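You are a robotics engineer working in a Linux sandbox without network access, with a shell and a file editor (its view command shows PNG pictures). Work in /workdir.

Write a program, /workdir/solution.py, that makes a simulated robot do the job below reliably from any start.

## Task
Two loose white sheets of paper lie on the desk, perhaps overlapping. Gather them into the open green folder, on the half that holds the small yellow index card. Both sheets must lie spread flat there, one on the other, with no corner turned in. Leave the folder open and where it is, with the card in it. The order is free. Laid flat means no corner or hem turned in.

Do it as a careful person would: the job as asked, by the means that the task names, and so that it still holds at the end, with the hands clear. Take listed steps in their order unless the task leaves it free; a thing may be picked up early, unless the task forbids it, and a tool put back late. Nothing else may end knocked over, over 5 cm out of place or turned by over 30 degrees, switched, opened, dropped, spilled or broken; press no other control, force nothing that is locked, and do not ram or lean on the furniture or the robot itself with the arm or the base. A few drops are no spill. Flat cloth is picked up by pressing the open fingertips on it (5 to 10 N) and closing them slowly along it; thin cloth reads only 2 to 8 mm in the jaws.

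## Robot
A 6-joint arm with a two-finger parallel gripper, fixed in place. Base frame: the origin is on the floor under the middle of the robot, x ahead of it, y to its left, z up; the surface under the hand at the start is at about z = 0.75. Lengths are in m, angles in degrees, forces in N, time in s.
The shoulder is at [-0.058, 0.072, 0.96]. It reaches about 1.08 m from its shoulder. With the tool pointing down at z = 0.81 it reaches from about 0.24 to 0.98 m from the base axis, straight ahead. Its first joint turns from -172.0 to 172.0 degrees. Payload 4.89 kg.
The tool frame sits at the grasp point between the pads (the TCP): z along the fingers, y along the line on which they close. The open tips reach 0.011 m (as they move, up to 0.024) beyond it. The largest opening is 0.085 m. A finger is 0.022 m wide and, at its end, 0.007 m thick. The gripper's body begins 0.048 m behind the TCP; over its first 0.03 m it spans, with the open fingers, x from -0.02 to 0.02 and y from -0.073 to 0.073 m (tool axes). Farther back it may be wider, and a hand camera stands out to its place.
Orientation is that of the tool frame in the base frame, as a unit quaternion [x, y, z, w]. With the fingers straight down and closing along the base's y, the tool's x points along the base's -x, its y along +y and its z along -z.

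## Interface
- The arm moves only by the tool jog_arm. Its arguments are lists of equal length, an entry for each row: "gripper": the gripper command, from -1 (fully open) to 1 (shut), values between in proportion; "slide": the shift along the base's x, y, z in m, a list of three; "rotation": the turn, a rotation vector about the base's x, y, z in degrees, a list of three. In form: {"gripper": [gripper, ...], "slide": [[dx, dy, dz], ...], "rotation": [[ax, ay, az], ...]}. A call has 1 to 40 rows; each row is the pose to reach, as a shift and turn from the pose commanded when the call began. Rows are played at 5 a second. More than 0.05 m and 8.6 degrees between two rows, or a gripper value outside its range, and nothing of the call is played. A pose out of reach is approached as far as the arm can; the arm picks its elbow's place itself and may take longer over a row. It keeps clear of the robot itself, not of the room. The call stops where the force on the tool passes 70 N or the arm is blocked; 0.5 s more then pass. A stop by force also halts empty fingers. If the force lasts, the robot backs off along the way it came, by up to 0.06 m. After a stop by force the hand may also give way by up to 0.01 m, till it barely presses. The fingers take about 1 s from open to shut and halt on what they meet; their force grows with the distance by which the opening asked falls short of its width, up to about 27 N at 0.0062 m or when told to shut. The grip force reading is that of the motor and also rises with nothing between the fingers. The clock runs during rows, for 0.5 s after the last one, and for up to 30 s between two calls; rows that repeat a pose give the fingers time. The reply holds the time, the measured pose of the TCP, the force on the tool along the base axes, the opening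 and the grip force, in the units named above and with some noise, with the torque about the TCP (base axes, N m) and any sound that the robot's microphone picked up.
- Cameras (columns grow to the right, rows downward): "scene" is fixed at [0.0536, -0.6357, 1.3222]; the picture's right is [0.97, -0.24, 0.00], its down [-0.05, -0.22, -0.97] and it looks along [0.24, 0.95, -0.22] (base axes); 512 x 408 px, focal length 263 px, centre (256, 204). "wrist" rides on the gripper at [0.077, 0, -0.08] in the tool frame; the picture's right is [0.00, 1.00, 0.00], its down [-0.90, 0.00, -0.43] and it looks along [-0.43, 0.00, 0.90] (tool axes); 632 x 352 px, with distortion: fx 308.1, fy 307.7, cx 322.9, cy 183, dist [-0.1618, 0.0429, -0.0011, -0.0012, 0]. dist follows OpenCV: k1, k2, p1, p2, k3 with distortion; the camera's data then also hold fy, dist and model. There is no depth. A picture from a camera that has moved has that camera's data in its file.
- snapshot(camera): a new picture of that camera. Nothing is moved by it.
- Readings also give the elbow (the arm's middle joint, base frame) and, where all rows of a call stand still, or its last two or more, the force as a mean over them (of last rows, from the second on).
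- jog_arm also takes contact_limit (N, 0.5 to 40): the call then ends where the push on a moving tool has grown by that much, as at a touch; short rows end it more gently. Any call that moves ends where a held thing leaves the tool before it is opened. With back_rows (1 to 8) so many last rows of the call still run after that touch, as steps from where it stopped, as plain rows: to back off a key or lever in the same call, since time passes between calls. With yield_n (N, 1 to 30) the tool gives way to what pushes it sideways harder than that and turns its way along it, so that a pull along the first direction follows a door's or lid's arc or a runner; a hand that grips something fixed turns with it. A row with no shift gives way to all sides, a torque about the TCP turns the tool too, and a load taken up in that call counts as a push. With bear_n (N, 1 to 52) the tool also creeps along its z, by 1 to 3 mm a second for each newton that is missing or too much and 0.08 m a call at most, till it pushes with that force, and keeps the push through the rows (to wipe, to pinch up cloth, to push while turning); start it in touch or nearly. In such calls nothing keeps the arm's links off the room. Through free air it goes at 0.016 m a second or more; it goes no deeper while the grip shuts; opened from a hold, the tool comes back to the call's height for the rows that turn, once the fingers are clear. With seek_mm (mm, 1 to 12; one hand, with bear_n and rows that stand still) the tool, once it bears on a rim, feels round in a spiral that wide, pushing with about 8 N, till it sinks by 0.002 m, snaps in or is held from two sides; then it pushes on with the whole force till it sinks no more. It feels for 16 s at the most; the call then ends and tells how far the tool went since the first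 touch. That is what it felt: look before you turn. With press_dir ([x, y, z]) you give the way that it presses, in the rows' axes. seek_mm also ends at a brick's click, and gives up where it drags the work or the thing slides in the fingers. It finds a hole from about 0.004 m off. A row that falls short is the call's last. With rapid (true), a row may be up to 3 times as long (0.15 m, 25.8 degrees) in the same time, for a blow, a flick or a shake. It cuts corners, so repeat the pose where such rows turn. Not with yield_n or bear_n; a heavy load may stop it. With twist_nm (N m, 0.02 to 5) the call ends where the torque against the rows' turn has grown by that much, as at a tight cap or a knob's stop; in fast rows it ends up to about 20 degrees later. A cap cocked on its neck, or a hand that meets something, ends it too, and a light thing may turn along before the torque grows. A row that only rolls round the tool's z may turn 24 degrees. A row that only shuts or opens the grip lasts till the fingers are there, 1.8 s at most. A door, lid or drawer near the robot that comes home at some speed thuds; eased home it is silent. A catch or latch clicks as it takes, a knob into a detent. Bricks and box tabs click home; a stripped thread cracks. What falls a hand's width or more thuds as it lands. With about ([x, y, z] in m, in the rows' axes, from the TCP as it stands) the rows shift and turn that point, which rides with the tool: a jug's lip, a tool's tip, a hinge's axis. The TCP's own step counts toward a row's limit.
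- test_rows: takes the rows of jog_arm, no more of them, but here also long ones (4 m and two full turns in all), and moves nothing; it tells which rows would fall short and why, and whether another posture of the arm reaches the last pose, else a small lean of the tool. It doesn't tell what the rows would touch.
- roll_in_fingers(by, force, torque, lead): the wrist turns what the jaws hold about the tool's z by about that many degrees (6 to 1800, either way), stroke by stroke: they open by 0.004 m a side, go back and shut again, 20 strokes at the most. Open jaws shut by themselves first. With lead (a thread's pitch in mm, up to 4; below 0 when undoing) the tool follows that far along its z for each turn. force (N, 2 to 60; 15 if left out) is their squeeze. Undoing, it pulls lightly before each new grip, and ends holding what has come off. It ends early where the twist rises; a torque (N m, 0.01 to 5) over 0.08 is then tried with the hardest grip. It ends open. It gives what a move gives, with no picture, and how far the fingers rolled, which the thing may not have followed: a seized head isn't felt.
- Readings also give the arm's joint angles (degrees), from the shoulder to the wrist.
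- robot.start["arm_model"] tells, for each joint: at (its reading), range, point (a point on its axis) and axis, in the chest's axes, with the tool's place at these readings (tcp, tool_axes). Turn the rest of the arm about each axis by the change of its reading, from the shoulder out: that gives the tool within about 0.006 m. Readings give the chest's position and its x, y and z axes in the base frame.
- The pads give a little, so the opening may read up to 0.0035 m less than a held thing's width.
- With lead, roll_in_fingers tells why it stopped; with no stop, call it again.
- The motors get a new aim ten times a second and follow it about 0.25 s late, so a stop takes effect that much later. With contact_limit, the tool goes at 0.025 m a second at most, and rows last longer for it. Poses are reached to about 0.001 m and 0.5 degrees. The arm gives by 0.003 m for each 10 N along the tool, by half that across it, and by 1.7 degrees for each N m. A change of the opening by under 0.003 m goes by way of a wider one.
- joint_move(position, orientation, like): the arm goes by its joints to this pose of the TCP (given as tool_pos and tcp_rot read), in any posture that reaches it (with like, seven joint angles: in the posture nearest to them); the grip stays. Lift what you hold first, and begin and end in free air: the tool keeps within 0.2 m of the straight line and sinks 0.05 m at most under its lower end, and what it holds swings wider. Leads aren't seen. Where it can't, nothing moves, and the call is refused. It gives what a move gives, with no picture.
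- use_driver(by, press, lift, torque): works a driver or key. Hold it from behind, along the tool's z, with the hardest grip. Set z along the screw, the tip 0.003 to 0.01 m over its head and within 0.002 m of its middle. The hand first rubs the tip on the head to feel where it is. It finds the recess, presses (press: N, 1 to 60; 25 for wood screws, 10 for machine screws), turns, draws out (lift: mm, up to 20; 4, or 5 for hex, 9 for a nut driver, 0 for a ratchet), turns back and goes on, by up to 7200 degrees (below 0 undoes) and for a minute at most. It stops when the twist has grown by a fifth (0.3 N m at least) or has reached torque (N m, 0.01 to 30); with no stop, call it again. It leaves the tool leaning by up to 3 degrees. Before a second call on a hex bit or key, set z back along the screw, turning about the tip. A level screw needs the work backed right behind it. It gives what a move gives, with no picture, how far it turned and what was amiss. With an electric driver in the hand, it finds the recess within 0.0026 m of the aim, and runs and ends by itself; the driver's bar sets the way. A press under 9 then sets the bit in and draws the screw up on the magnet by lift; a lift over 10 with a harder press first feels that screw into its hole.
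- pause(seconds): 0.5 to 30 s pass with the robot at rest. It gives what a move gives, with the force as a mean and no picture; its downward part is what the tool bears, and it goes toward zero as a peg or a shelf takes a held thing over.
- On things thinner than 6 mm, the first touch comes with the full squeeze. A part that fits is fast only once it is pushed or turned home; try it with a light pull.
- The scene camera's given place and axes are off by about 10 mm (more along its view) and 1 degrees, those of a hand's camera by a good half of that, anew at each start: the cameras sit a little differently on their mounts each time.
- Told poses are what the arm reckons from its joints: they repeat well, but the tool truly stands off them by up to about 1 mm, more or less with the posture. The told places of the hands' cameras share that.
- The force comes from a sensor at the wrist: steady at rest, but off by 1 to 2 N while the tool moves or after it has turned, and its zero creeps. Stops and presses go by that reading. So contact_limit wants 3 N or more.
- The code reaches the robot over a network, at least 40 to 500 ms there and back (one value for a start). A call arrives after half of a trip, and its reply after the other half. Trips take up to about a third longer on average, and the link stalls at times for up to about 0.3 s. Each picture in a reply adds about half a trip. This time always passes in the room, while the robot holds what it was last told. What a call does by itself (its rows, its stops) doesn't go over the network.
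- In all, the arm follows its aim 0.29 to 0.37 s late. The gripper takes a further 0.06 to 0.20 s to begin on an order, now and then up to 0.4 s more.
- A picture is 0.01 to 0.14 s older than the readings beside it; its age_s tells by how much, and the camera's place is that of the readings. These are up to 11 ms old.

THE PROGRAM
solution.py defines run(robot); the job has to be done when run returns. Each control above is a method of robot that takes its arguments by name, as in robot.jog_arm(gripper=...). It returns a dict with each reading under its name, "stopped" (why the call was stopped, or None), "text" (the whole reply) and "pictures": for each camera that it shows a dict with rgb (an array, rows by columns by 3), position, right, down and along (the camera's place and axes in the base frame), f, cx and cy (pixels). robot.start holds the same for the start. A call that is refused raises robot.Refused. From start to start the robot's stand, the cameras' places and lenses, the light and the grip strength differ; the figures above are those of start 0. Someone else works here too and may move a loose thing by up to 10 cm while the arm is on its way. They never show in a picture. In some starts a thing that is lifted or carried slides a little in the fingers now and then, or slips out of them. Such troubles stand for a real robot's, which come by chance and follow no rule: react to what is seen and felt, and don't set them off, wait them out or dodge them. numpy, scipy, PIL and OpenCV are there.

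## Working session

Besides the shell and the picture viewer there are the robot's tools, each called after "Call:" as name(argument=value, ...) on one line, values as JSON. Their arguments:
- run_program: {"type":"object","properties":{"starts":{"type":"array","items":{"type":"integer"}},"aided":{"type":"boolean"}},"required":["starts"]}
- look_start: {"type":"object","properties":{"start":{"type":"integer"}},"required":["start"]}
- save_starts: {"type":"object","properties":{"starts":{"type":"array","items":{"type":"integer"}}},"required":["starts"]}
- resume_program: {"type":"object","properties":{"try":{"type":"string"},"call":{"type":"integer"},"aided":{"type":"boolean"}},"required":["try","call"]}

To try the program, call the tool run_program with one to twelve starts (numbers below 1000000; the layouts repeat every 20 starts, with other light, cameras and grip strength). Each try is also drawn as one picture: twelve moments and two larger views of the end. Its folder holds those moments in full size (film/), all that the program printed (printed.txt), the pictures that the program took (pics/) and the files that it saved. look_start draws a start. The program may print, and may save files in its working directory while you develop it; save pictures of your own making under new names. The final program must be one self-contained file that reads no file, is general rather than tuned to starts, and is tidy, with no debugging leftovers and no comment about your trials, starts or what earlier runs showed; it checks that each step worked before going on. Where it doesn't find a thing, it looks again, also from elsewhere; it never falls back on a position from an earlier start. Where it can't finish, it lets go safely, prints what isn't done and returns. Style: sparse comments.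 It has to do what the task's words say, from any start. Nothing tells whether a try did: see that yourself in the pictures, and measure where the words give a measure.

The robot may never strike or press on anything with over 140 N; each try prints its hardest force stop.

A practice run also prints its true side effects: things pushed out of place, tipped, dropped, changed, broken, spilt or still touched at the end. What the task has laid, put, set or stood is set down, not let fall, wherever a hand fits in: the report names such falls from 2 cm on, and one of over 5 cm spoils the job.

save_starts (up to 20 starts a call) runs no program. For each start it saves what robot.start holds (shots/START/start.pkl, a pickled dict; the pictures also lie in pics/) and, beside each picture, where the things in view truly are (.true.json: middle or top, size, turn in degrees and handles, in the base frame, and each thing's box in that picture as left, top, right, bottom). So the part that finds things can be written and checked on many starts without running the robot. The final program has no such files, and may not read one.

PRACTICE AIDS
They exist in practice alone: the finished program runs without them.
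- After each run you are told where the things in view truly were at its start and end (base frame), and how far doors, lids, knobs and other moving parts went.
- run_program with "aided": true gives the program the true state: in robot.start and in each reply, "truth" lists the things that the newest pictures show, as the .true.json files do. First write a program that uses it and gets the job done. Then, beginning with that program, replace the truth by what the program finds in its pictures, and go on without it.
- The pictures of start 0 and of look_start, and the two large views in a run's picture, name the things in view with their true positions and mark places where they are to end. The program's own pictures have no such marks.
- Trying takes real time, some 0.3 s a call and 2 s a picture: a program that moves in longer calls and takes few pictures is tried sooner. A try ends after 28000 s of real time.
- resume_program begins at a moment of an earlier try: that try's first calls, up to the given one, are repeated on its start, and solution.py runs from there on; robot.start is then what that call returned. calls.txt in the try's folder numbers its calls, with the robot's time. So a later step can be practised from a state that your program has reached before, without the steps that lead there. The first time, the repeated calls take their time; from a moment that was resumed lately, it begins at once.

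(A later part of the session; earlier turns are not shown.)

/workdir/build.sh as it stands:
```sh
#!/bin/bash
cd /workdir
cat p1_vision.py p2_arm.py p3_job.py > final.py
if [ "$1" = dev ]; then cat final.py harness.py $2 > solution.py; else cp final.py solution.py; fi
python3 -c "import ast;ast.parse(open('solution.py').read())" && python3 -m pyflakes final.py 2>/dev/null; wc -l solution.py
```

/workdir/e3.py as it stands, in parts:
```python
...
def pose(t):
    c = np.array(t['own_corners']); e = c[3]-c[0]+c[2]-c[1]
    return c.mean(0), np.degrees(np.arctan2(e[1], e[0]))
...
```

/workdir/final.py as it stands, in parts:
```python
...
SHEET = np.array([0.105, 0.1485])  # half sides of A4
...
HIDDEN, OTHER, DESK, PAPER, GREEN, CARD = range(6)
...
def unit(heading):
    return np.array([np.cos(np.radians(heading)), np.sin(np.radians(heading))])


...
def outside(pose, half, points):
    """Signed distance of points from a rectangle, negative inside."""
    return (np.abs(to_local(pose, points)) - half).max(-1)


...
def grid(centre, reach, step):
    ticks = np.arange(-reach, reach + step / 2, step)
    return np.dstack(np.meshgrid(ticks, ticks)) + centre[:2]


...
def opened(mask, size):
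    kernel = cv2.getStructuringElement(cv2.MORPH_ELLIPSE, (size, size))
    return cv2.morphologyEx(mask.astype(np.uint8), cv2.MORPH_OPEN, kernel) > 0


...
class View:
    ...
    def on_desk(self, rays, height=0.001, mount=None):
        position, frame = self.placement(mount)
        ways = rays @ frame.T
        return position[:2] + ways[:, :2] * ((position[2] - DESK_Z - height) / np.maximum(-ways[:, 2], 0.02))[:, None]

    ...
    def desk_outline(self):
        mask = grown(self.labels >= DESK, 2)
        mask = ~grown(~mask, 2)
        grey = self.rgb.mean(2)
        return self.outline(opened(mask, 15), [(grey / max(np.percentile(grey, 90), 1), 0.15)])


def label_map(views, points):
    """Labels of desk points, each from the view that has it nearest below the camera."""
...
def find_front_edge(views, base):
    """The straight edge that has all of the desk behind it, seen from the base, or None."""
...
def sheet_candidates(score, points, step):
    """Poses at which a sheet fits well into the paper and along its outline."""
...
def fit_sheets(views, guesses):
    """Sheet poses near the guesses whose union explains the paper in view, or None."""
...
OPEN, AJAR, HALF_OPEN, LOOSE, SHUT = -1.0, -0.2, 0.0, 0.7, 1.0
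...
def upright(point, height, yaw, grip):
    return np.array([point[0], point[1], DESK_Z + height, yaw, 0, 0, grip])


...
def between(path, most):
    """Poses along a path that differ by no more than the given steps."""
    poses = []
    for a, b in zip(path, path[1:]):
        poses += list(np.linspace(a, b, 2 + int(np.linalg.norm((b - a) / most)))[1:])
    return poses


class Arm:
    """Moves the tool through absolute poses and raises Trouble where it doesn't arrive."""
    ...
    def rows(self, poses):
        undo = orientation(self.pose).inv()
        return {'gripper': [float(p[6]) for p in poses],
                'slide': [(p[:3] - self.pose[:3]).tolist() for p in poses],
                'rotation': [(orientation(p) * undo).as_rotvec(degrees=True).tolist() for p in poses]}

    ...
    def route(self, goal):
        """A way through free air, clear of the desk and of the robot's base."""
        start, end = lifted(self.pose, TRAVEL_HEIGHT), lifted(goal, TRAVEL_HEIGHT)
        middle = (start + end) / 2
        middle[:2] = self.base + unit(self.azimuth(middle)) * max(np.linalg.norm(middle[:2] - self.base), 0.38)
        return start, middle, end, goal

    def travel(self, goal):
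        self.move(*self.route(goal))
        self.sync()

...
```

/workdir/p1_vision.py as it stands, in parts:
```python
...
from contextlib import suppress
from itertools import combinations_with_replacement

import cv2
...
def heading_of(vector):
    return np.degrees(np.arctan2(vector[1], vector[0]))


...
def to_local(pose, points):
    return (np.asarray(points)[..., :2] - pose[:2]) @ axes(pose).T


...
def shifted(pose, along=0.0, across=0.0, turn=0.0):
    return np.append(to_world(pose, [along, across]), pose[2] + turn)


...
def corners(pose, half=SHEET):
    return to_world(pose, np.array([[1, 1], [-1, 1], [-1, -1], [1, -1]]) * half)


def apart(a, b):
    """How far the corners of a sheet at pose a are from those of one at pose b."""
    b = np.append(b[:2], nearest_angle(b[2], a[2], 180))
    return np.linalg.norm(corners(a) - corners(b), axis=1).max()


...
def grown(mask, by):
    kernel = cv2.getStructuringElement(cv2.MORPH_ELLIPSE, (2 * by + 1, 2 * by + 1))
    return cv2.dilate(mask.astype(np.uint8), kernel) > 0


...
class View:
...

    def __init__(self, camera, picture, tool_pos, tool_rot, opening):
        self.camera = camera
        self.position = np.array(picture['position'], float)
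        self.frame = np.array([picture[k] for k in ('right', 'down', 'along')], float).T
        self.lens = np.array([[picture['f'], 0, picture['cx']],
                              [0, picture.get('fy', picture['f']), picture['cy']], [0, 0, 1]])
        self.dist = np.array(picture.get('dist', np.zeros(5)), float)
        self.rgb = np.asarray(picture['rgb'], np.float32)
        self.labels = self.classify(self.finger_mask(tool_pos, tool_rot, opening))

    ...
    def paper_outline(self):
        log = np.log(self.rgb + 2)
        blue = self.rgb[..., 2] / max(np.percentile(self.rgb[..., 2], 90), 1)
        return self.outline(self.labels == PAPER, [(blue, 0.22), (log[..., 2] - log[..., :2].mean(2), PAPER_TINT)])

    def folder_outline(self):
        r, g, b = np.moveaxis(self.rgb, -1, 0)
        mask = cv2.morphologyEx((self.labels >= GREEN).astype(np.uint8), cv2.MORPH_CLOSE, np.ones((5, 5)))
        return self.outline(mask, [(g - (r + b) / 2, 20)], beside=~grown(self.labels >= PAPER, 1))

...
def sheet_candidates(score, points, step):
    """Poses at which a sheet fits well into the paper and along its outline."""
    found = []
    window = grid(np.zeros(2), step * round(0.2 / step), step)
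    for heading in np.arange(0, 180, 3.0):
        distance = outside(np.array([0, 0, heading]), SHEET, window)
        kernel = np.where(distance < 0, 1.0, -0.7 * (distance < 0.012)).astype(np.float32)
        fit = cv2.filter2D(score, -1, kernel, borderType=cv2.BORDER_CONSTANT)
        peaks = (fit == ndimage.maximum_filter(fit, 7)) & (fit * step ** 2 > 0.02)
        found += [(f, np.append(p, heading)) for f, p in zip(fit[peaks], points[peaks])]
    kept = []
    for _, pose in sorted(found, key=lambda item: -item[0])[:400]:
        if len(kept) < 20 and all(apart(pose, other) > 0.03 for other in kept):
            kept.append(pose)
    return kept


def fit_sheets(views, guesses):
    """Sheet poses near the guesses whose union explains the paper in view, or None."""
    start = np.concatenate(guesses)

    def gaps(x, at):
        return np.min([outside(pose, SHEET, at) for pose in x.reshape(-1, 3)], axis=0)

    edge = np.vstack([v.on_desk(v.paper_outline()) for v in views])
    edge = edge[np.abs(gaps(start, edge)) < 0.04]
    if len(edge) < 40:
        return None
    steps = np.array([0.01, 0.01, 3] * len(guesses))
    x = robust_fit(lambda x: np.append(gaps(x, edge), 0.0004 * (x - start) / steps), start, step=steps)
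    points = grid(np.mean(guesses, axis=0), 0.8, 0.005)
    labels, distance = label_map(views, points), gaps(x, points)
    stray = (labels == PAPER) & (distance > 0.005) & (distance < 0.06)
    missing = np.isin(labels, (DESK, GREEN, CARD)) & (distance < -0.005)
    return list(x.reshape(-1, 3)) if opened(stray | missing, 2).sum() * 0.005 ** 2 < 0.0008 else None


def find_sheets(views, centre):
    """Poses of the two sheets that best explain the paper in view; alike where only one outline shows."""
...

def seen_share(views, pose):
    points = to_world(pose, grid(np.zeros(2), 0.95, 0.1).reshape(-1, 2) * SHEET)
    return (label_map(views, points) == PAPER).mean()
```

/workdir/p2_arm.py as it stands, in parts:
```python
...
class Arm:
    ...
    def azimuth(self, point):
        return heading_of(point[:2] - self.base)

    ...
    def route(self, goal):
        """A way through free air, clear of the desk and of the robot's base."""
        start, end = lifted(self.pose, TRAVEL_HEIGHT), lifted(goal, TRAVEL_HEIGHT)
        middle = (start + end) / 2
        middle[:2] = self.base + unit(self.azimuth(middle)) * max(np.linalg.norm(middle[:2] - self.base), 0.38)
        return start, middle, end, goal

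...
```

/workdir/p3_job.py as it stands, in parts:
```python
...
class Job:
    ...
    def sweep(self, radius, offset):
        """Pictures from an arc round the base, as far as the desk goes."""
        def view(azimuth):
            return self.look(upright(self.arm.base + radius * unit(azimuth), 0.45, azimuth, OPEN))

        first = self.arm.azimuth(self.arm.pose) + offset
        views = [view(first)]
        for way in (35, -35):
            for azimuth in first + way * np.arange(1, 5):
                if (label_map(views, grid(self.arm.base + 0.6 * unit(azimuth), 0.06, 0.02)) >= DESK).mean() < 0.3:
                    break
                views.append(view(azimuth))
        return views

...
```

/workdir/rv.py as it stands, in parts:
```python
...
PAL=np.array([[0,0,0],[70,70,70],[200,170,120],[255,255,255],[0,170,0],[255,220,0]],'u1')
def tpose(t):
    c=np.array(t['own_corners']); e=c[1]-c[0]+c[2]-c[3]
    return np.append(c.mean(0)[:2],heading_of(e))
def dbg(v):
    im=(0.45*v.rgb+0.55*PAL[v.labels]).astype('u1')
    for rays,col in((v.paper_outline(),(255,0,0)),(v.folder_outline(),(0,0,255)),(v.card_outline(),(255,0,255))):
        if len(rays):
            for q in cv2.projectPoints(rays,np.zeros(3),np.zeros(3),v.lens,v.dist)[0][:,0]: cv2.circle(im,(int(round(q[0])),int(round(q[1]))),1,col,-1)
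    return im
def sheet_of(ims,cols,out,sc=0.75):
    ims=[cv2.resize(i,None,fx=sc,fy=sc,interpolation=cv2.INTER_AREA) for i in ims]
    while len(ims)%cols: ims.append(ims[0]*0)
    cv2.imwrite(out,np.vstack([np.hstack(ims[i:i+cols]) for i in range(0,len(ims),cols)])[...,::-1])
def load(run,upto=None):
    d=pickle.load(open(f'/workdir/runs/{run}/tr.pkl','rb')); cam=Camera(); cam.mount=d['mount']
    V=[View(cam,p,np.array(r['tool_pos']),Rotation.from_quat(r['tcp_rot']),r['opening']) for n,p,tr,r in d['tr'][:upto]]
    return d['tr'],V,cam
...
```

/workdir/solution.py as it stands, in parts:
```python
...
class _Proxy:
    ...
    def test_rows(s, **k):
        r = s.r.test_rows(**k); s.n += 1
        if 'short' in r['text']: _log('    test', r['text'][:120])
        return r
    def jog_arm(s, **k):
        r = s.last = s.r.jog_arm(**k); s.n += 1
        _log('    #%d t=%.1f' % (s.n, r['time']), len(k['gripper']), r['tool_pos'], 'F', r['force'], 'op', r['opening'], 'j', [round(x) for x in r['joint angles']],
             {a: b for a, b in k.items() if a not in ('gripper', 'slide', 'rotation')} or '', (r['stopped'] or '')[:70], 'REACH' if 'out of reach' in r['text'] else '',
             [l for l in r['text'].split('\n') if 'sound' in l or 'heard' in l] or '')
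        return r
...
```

```bash
cd /workdir && grep -n -B6 -A8 'TROUBLE' runs/007_start11/log.txt | cut -c1-170 | head -50; echo; for s in 0 1 3 4 6 7 8 9 10 11; do echo -n "$s: pics before first fetch: "; sed '/^fetch/q' runs/007_start$s/log.txt | grep -c ' pic '; done; grep -h 'stopped\|sound\|heard' runs/007_*/log.txt | sed 's/.*\] \({.*\)/\1/' | sed 's/row [0-9]*/row/' | sort | uniq -c; grep -h 'test' runs/007_*/log.txt | cut -c1-130| sort | uniq -c | sort -rn | head; sed '/TROUBLE/q' runs/007_start4/log.txt | grep '#.* t=' | cut -c1-120
```

```text
3-  pic 0 #2  S(0.6328 0.4705 -43.0) top 0.752 op 1.00 S(0.7785 0.3235 -42.5) top 0.752 op 1.00 fold [0.372, 0.679] -19.0
4-    #3 t=7.1 14 [0.2236, 0.4719, 1.2001] F [-0.6, -2.3, -4.2] op 0.0851 j [55, -1, 0, 82, 81, 90, -15]    
5-  pic 1 #4  S(0.6328 0.4705 -43.0) top 0.752 op 1.00 S(0.7785 0.3235 -42.5) top 0.752 op 1.00 fold [0.372, 0.679] -19.0
6-    #5 t=11.1 14 [-0.0758, 0.481, 1.2002] F [-1.1, -3.2, -5.1] op 0.0851 j [90, -1, 0, 83, 82, 90, -16]    
7-  pic 2 #6  S(0.6328 0.4705 -43.0) top 0.752 op 1.00 S(0.7785 0.3235 -42.5) top 0.752 op 1.00 fold [0.372, 0.679] -19.0
8-    #7 t=14.1 16 [0.1127, 0.3893, 1.1996] F [-1.6, -2.6, -4.2] op 0.0851 j [62, -16, 0, 95, 79, 90, -16]   REACH 
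9:!! TROUBLE in survey a move fell short (out of reach)
10-let_go []
11-    #8 t=15.1 1 [0.1124, 0.3895, 1.1996] F [-1.7, -2.6, -4.1] op 0.0851 j [62, -16, 0, 95, 79, 90, -16]    
12-    #9 t=16.6 3 [0.1124, 0.3895, 1.1996] F [-1.4, -2.8, -4.2] op 0.0851 j [62, -16, 0, 95, 79, 90, -16]    
13-survey []
14-    #10 t=19.0 8 [0.1264, 0.4964, 1.2] F [-1.4, -2.7, -4.2] op 0.0851 j [67, -1, 0, 82, 82, 90, -15]    
15-  pic 3 #11  S(0.6328 0.4705 -43.0) top 0.752 op 1.00 S(0.7785 0.3235 -42.5) top 0.752 op 1.00 fold [0.372, 0.679] -19.0
16-    #12 t=22.9 14 [0.3996, 0.3675, 1.2003] F [-0.9, -1.0, -2.9] op 0.0851 j [32, -1, 0, 83, 82, 90, -15]    
17-  pic 4 #13  S(0.6328 0.4705 -43.0) top 0.752 op 1.00 S(0.7785 0.3235 -42.5) top 0.752 op 1.00 fold [0.372, 0.679] -19.0

0: pics before first fetch: 6
1: pics before first fetch: 6
3: pics before first fetch: 6
4: pics before first fetch: 16
6: pics before first fetch: 9
7: pics before first fetch: 16
8: pics before first fetch: 7
9: pics before first fetch: 6
10: pics before first fetch: 10
11: pics before first fetch: 10
     40 {'contact_limit': 3} stopped in row: the force on the tool changed by as much as was aske  
    #1 t=4.3 18 [0.2502, 0.4625, 1.1999] F [1.3, 5.0, -0.7] op 0.0852 j [52, -1, 0, 83, 82, 90, -16]    
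    #3 t=7.9 14 [-0.0496, 0.4877, 1.2004] F [1.9, 7.6, -0.9] op 0.0852 j [87, -1, 0, 82, 82, 90, -16]    
    #5 t=13.5 24 [0.4811, 0.269, 1.2] F [-0.1, 2.7, -0.8] op 0.0852 j [17, -1, 0, 83, 82, 90, -16]    
    #7 t=17.1 14 [0.5595, -0.0204, 1.1997] F [-0.2, 0.4, 0.2] op 0.0852 j [-18, -1, 0, 83, 82, 90, -16]    
    #10 t=20.9 14 [0.3988, 0.3716, 1.1615] F [0.6, 2.9, -0.5] op 0.0852 j [32, -1, 0, 88, 87, 90, -5]    
    #11 t=24.4 14 [0.2634, 0.7021, 1.1305] F [0.9, 5.4, -0.5] op 0.0852 j [63, 33, 0, 49, 82, 90, -8]    
    #14 t=29.2 20 [0.349, 0.6886, 1.0699] F [-0.7, -1.6, 0.7] op 0.0852 j [57, 35, 0, 55, 90, 90, 76]    
    #16 t=35.0 24 [0.1178, 0.567, 1.1996] F [1.8, 6.9, -0.9] op 0.0852 j [71, 9, 0, 72, 81, 90, -14]    
    #18 t=39.1 16 [0.4319, 0.4319, 1.1999] F [0.0, 4.1, -0.3] op 0.0852 j [36, 9, 0, 72, 81, 90, -14]    
    #20 t=43.1 16 [0.6125, 0.1406, 1.2001] F [-0.1, 1.4, 0.2] op 0.0852 j [1, 9, 0, 72, 81, 90, -14]    
    #22 t=46.0 10 [0.4974, 0.0403, 1.1998] F [0.2, 1.1, -0.1] op 0.0852 j [-13, -10, 0, 90, 81, 90, -18]    
    #24 t=49.6 14 [0.3961, 0.284, 1.1996] F [0.8, 2.7, -0.4] op 0.0852 j [23, -9, 0, 90, 81, 90, -17]    
    #26 t=53.2 14 [0.1717, 0.4255, 1.2005] F [1.5, 6.0, -0.9] op 0.0852 j [58, -9, 0, 90, 81, 90, -18]    
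```

```bash
cd /workdir && cat > t2.py <<'E'
from rv import *
base=np.array([.06,0]); ims=[]
for run in ('007_start4','007_start7'):
    TR,V,cam=load(run,14)
    for k in (5,8,11):
        views=V[:k]
        area = grid(base, 0.9, 0.02)
        surface = area[opened(label_map(views, area) >= DESK, 5)] - base
        pts=np.vstack([v.on_desk(v.desk_outline(), 0.0) for v in views]) - base
        print(run,k,find_front_edge(views,base),np.percentile(surface@unit(45),1),(np.abs(pts[np.linalg.norm(pts,axis=1)<.9]@unit(45)-0.286)<0.006).sum())
        g=grid(base,1.1,0.004); im=PAL[label_map(views,g)].copy()
        for p in pts: cv2.circle(im,(int(p[0]/0.004+275),int(p[1]/0.004+275)),1,(255,0,0),-1)
        ims.append(im[::-1][:400])
sheet_of(ims,3,'pics/a.png',1)
E
python3 t2.py
```

```text
007_start4 5 None -0.08980256121069066 191
007_start4 8 None -0.08485281374238487 310
007_start4 11 None -0.08485281374238485 512
007_start7 5 None -0.09899494936611579 184
007_start7 8 None -0.09135819612930111 305
007_start7 11 None -0.08923687578574145 503
```

View /workdir/pics/a.png

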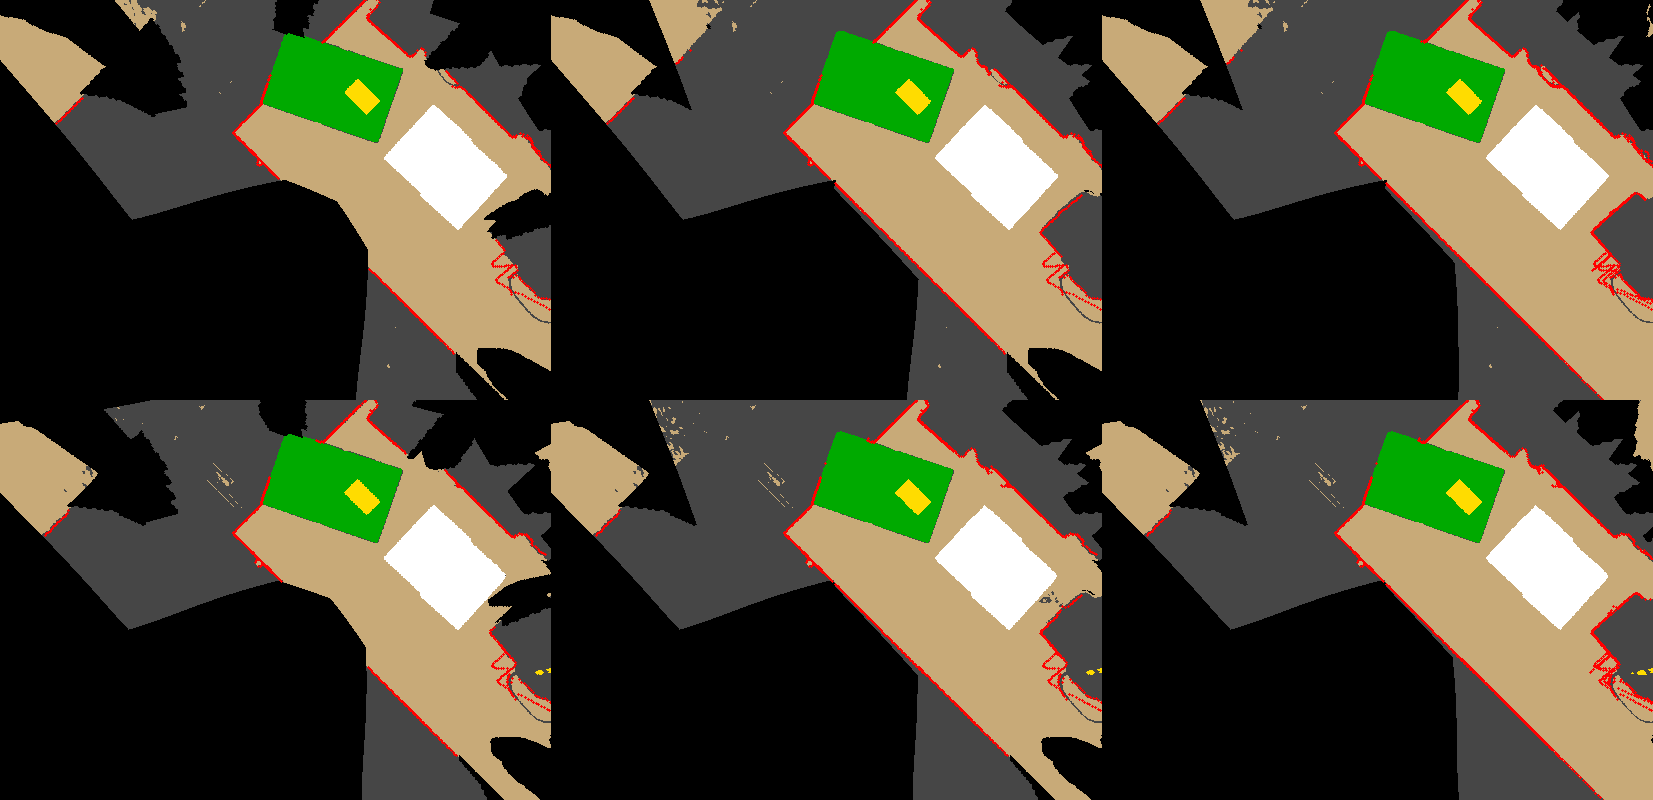

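```bash
cd /workdir && python3 - <<'E'
s=open('p1_vision.py').read()
s=s.replace('''    surface = area[opened(label_map(views, area) >= DESK, 5)] - base
    if len(surface) < 100:
        return None
''','''    parts = ndimage.label(opened(label_map(views, area) >= DESK, 5))[0]
    sizes = np.bincount(parts.ravel(), minlength=2)[1:]
    if sizes.max() < 100:
        return None
    surface = area[parts == 1 + sizes.argmax()] - base
''')
open('p1_vision.py','w').write(s)
E
./build.sh dev; sed -n 1,10p runs/007_start11/calls.txt | cut -c1-400; ls runs/007_start11; cat > t2.py <<'E'
from rv import *
import re
base=np.array([.06,0]); ims=[]
for s in (0,1,3,4,6,7,8,9,10,11):
    run='007_start%d'%s
    L=open(f'runs/{run}/log.txt').read(); k=L.split('measure_folder')[0].count(' pic ')+2
    TR,V,cam=load(run,k)
    e=find_front_edge(V,base); sh=find_sheets(V,base+.45) ; T=[tpose(t) for t in TR[k-2][2] if t['name']=='sheet of paper']
    print(s,k,[round(heading_of(v.position[:2]-base)) for v in V],None if e is None else e.round(3), sh and [round(1000*min(apart(x,t) for x in sh),1) for t in T], L.count('measure_folder ['))
E
python3 t2.py
```

```text
887 solution.py
1 3.1 s jog_arm
2 3.4 s snapshot
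3 7.1 s jog_arm
4 7.4 s snapshot
5 11.1 s jog_arm
6 11.3 s snapshot
7 14.1 s jog_arm
8 15.1 s jog_arm
9 16.6 s jog_arm
10 19.0 s jog_arm
calls.txt
film
film.png
log.txt
pics
printed.txt
solution.py
tr.pkl
0 5 [71, 36, 1, 69, 69] [ 0.263  0.202 44.969] [np.float64(1.3), np.float64(2.5)] 1
1 5 [71, 36, 1, 73, 72] [ 0.264  0.203 44.943] [np.float64(1.4), np.float64(1.4)] 1
3 5 [47, 82, 12, 71, 70] [ 0.264  0.203 44.941] [np.float64(0.6), np.float64(1.1)] 1
4 6 [68, 103, 33, -2, 74, 73] [ 0.263  0.203 45.069] [np.float64(1.3), np.float64(0.8)] 1
6 5 [8, 43, 78, 69, 69] [ 0.263  0.203 44.965] None 1
7 6 [1, 36, 71, 106, 74, 73] [ 0.262  0.203 45.151] [np.float64(1.6), np.float64(1.0)] 1
8 6 [21, 56, 91, -14, 77, 74] [ 0.228  0.168 44.95 ] [np.float64(0.3), np.float64(1.3)] 1
9 5 [81, 46, 11, 70, 70] [ 0.264  0.203 44.942] [np.float64(0.4), np.float64(1.7)] 1
10 6 [51, 86, 16, -19, 73, 72] [ 0.264  0.204 44.929] [np.float64(0.7), np.float64(0.8)] 1
11 9 [36, 71, 106, 82, 47, 12, -23, 76, 74] [ 0.228  0.168 44.964] [np.float64(0.2), np.float64(0.4)] 1
```

```bash
cd /workdir && cat > t2.py <<'E'
from rv import *
base=np.array([.06,0])
TR,V,cam=load('007_start6',5)
step=.005; centre=base+.45
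points = grid(centre, 0.7, step); labels = label_map(V, points)
score = ((labels == PAPER) - 1.5 * np.isin(labels, (DESK, GREEN, CARD))).astype(np.float32)
options = sheet_candidates(score, points, step)
covers = [outside(pose, SHEET, points) < 0 for pose in options]
pairs = sorted(combinations_with_replacement(range(len(options)), 2), key=lambda p: 0.0008 * len(set(p)) - score[covers[p[0]] | covers[p[1]]].sum() * step ** 2)
for p in pairs[:4]: print([options[i].round(3) for i in p], fit_sheets(V,[options[i] for i in p]))
im=cv2.resize(PAL[labels][::-1],(352,352),interpolation=0); im=np.pad(im,((0,0),(0,280),(0,0)))
sheet_of([dbg(v) for v in V]+[im],3,'pics/a.png',1)
E
python3 t2.py
cat > x1.py <<'E'
def run(robot):
    arm = Arm(robot)
    P = lambda az, r=0.5: upright(arm.base + r*unit(az), 0.45, az, OPEN)
    for az in (70, 106): arm.travel(P(az))
    poses = between([arm.pose, *arm.route(P(1))], [0.04]*3+[6]*3+[9])
    print(robot.test_rows(**arm.rows(poses[:16]))['text'])
    r = robot.jog_arm(**arm.rows(poses[:16])); print([l for l in r['text'].split('\n') if 'reach' in l])
E
cat final.py x1.py > solution.py
```

```text
[array([  0.705,   0.47 , 138.   ]), array([ 0.785,  0.325, 45.   ])] None
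[array([ 0.785,  0.325, 45.   ]), array([  0.71 ,   0.465, 129.   ])] None
[array([ 0.785,  0.325, 45.   ]), array([ 0.765,  0.465, 45.   ])] None
[array([  0.705,   0.47 , 138.   ]), array([ 0.78,  0.33, 36.  ])] None
```

View /workdir/pics/a.png

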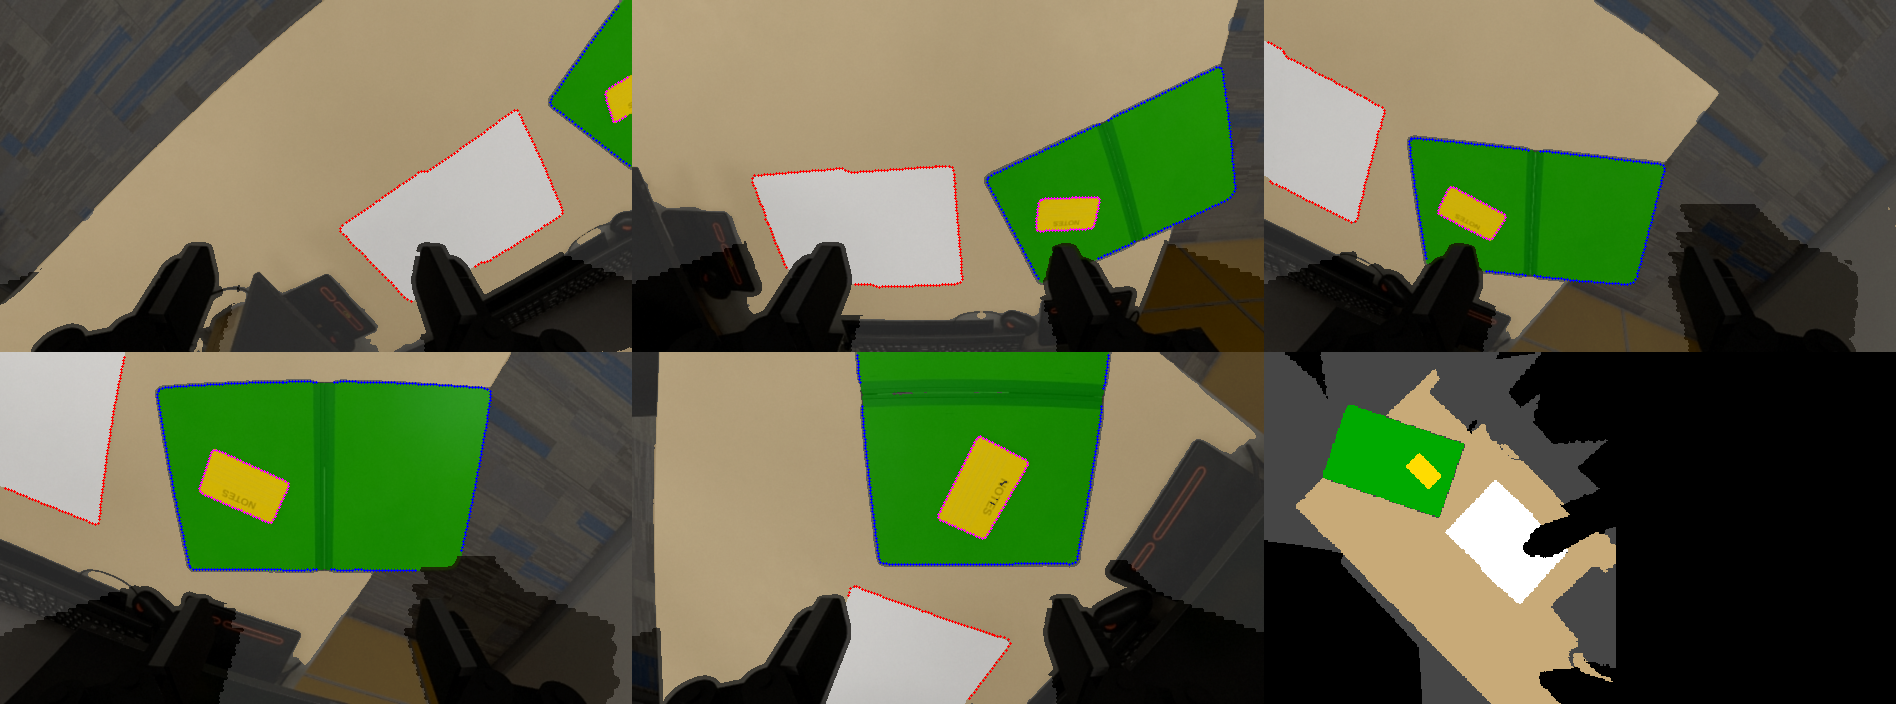

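Call:
run_program(starts=[11], aided=true)

```text
start 11: the program ran to its end; ended at 11 s after 4 calls; force stops 0; side effects: none; picture: runs/008_start11/film.png
truly, at the start (base frame, m): sheet of paper middle [0.633, 0.47, 0.751], its own corners [[0.455, 0.433, 0.75], [0.608, 0.29, 0.75], [0.811, 0.508, 0.752], [0.657, 0.651, 0.751]], 100% lying open; open folder top [0.372, 0.679, 0.751], turned -19.0 degrees; sheet of paper middle [0.778, 0.323, 0.751], its own corners [[0.601, 0.285, 0.75], [0.756, 0.143, 0.75], [0.956, 0.362, 0.751], [0.801, 0.504, 0.752]], 100% lying open
truly, at the end (base frame, m): sheet of paper middle [0.633, 0.47, 0.751], its own corners [[0.455, 0.433, 0.75], [0.608, 0.29, 0.75], [0.811, 0.508, 0.752], [0.657, 0.651, 0.751]], 100% lying open; open folder top [0.372, 0.679, 0.751], turned -19.0 degrees; sheet of paper middle [0.778, 0.323, 0.751], its own corners [[0.601, 0.285, 0.75], [0.756, 0.143, 0.75], [0.956, 0.362, 0.751], [0.801, 0.504, 0.752]], 100% lying open
would fall short: row 9, 10, 11, 12, 13, 14, 15, 16 (row 9: the arm would meet the robot's body; short by 0.017 m and 2.0 degrees; another posture of the arm reaches the last pose)
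["out of reach, approached as far as the arm can: row 9 (row 9: the arm would meet the robot's body; short by 0.017 m and 2.0 degrees)"]
```

```bash
cd /workdir && python3 - <<'E'
s=open('p1_vision.py').read()
s=s.replace("from itertools import combinations_with_replacement\n","")
a=s.index("    kept = []\n"); b=s.index("def fit_sheets")
s=s[:a]+"    return [pose for _, pose in sorted(found, key=lambda item: -item[0])[:400]]\n\n\n"+s[b:]
a=s.index("    covers = [outside(pose, SHEET, points) < 0 for pose in options]"); b=s.index("def seen_share")
s=s[:a]+'''    if not options:
        return None
    near = grown(labels == PAPER, 10)
    covers = np.array([outside(pose, SHEET, points[near]) < 0 for pose in options], np.float32)
    shared = (covers * score[near]) @ covers.T * step ** 2
    union = shared.diagonal() + shared.diagonal()[:, None] - shared
    single = options[shared.diagonal().argmax()]
    pair = [options[i] for i in np.unravel_index(union.argmax(), union.shape)]
    return fit_sheets(views, pair if union.max() > shared.max() + 0.001 else [single, single])


'''+s[b:]
open('p1_vision.py','w').write(s)
s=open('p2_arm.py').read()
s=s.replace('''        middle[:2] = self.base + unit(self.azimuth(middle)) * max(np.linalg.norm(middle[:2] - self.base), 0.38)
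''','''        radii = [np.linalg.norm(pose[:2] - self.base) for pose in (start, middle, end)]
        middle[:2] = self.base + unit(self.azimuth(middle)) * max(radii[1], min(radii[0], radii[2], 0.55))
''').replace("clear of the desk and of the robot's base","clear of the desk and of the robot's body")
open('p2_arm.py','w').write(s)
s=open('p3_job.py').read()
s=s.replace(">= DESK).mean() < 0.3:",">= DESK).mean() < 0.6:")
open('p3_job.py','w').write(s)
E
./build.sh dev; cat > t2.py <<'E'
from rv import *
import time
base=np.array([.06,0]); ims=[]
for s in (0,1,3,4,6,7,8,9,10,11):
    run='007_start%d'%s
    L=open(f'runs/{run}/log.txt').read(); k=L.split('measure_folder')[0].count(' pic ')+2
    TR,V,cam=load(run,k); t0=time.time()
    sh=find_sheets(V,base+.45) ; T=[tpose(t) for t in TR[k-2][2] if t['name']=='sheet of paper']
    print(s,k, sh and [round(1000*min(apart(x,t) for x in sh),1).item() for t in T], round(time.time()-t0,1))
E
python3 t2.py
cat > t3.py <<'E'
from rv import *
import matplotlib; matplotlib.use('Agg'); import matplotlib.pyplot as plt
fig,ax=plt.subplots(2,4,figsize=(18,10)); ax=ax.ravel(); n=0; ims=[]
for s in (0,4,7,11):
    TR,V,cam=load('007_start%d'%s)
    for (num,p,tr,r),v in zip(TR,V):
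        if r['opening']>0.01: continue
        e=Rotation.from_quat(r['tcp_rot']).as_euler('ZXY',degrees=True); place=np.array([*r['tool_pos'][:2],e[0]+90])
        a=ax[n]; n+=1; ims.append(dbg(v))
        q=to_local(place,v.on_desk(v.paper_outline())); a.plot(*q.T,'r.',ms=2)
        q=to_local(place,v.on_desk(v.folder_outline())); a.plot(*q.T,'g.',ms=2)
        for t in tr:
            if t['name']=='sheet of paper': c=np.array(t['own_corners']); a.plot(*to_local(place,c[[0,1,2,3,0]]).T,'b-',lw=.5); 
            if t['name']=='open folder': F=np.array([*t['top'][:2],t['yaw']]); a.plot(*to_local(place,corners(shifted(F,-.1275),np.array([.245,.1535]))[[0,1,2,3,0]]).T,'k-',lw=.5)
        a.set_xlim(-.1,.3); a.set_ylim(-.2,.3); a.set_aspect(1); a.grid()
plt.tight_layout(); plt.savefig('pics/b.png',dpi=90); sheet_of(ims,4,'pics/a.png')
E
python3 t3.py
```

```text
884 solution.py
0 5 [1.3, 2.5] 0.5
1 5 [1.4, 1.4] 0.5
3 5 [0.6, 1.1] 0.5
4 6 [1.3, 0.8] 0.5
6 5 [0.7, 1.7] 0.4
7 6 [1.6, 1.0] 0.5
8 6 [0.3, 1.3] 0.5
9 5 [0.4, 1.7] 0.5
10 6 [0.7, 0.8] 0.5
11 9 [0.2, 0.4] 0.6Traceback (most recent call last):
  File "/workdir/t3.py", line 2, in <module>
    import matplotlib; matplotlib.use('Agg'); import matplotlib.pyplot as plt
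    ^^^^^^^^^^^^^^^^^
ModuleNotFoundError: No module named 'matplotlib'
```

View /workdir/pics/a.png

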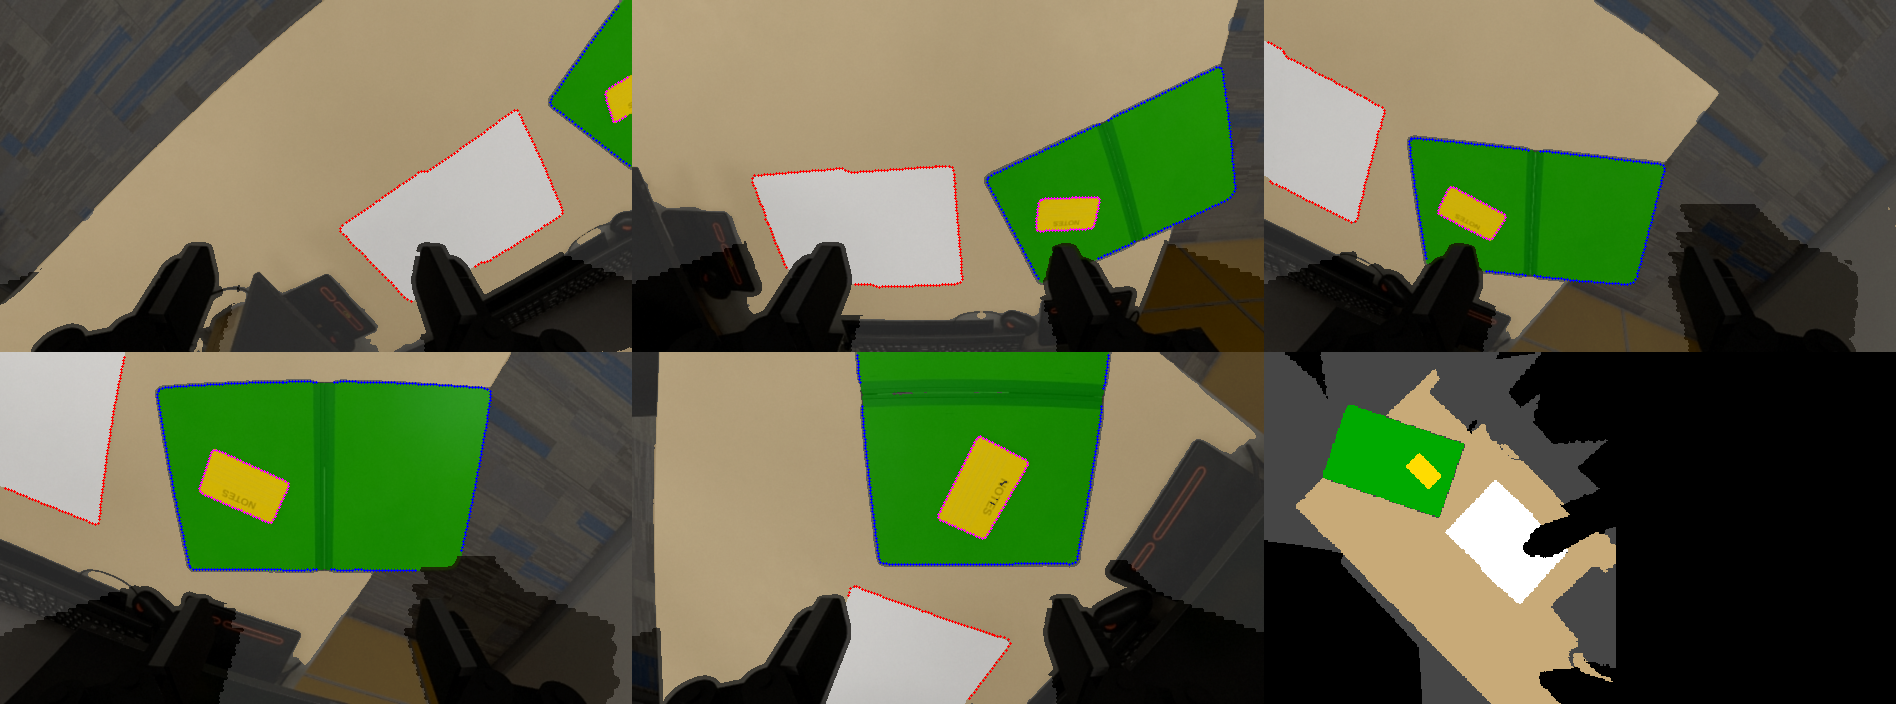

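View /workdir/pics/b.png

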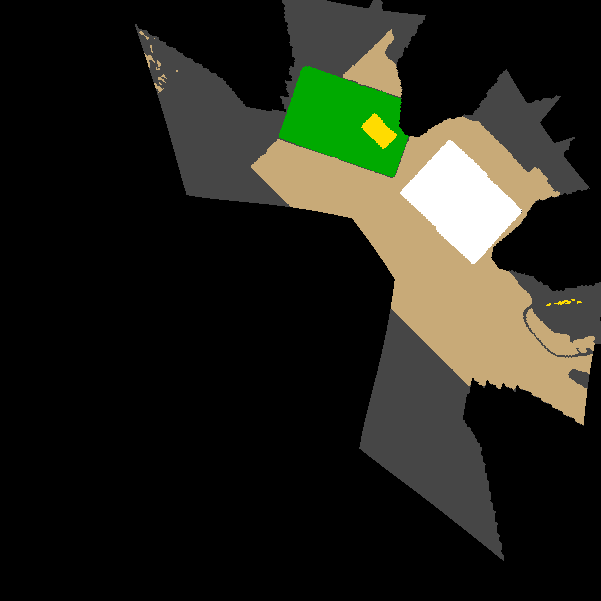

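```bash
cd /workdir && cat > t3.py <<'E'
from rv import *
ims=[];pl=[]
def px(q): return np.round(np.column_stack([(q[:,0]+.1)*1100,(.3-q[:,1])*1100])).astype(int)
for s in (0,4,7,11):
    TR,V,cam=load('007_start%d'%s)
    for (num,p,tr,r),v in zip(TR,V):
        if r['opening']>0.01: continue
        e=Rotation.from_quat(r['tcp_rot']).as_euler('ZXY',degrees=True); place=np.array([*r['tool_pos'][:2],e[0]+90])
        im=np.full((500,470,3),255,'u1'); ims.append(dbg(v))
        for t in tr:
            if t['name']=='sheet of paper': c=np.array(t['own_corners']); cv2.polylines(im,[px(to_local(place,c))],True,(0,0,255)); 
            if t['name']=='open folder': F=np.array([*t['top'][:2],t['yaw']]); cv2.polylines(im,[px(to_local(place,corners(shifted(F,-.1275),np.array([.245,.1535]))))],True,(0,0,0))
        for rays,col in((v.paper_outline(),(255,0,0)),(v.folder_outline(),(0,160,0))):
            for q in px(to_local(place,v.on_desk(rays))): cv2.circle(im,(int(q[0]),int(q[1])),1,col,-1)
        cv2.circle(im,(110,330),4,(0,0,0),-1); pl.append(im)
sheet_of(pl,4,'pics/b.png',1); sheet_of(ims,4,'pics/a.png')
E
python3 t3.py
```

```text
(no output)
```

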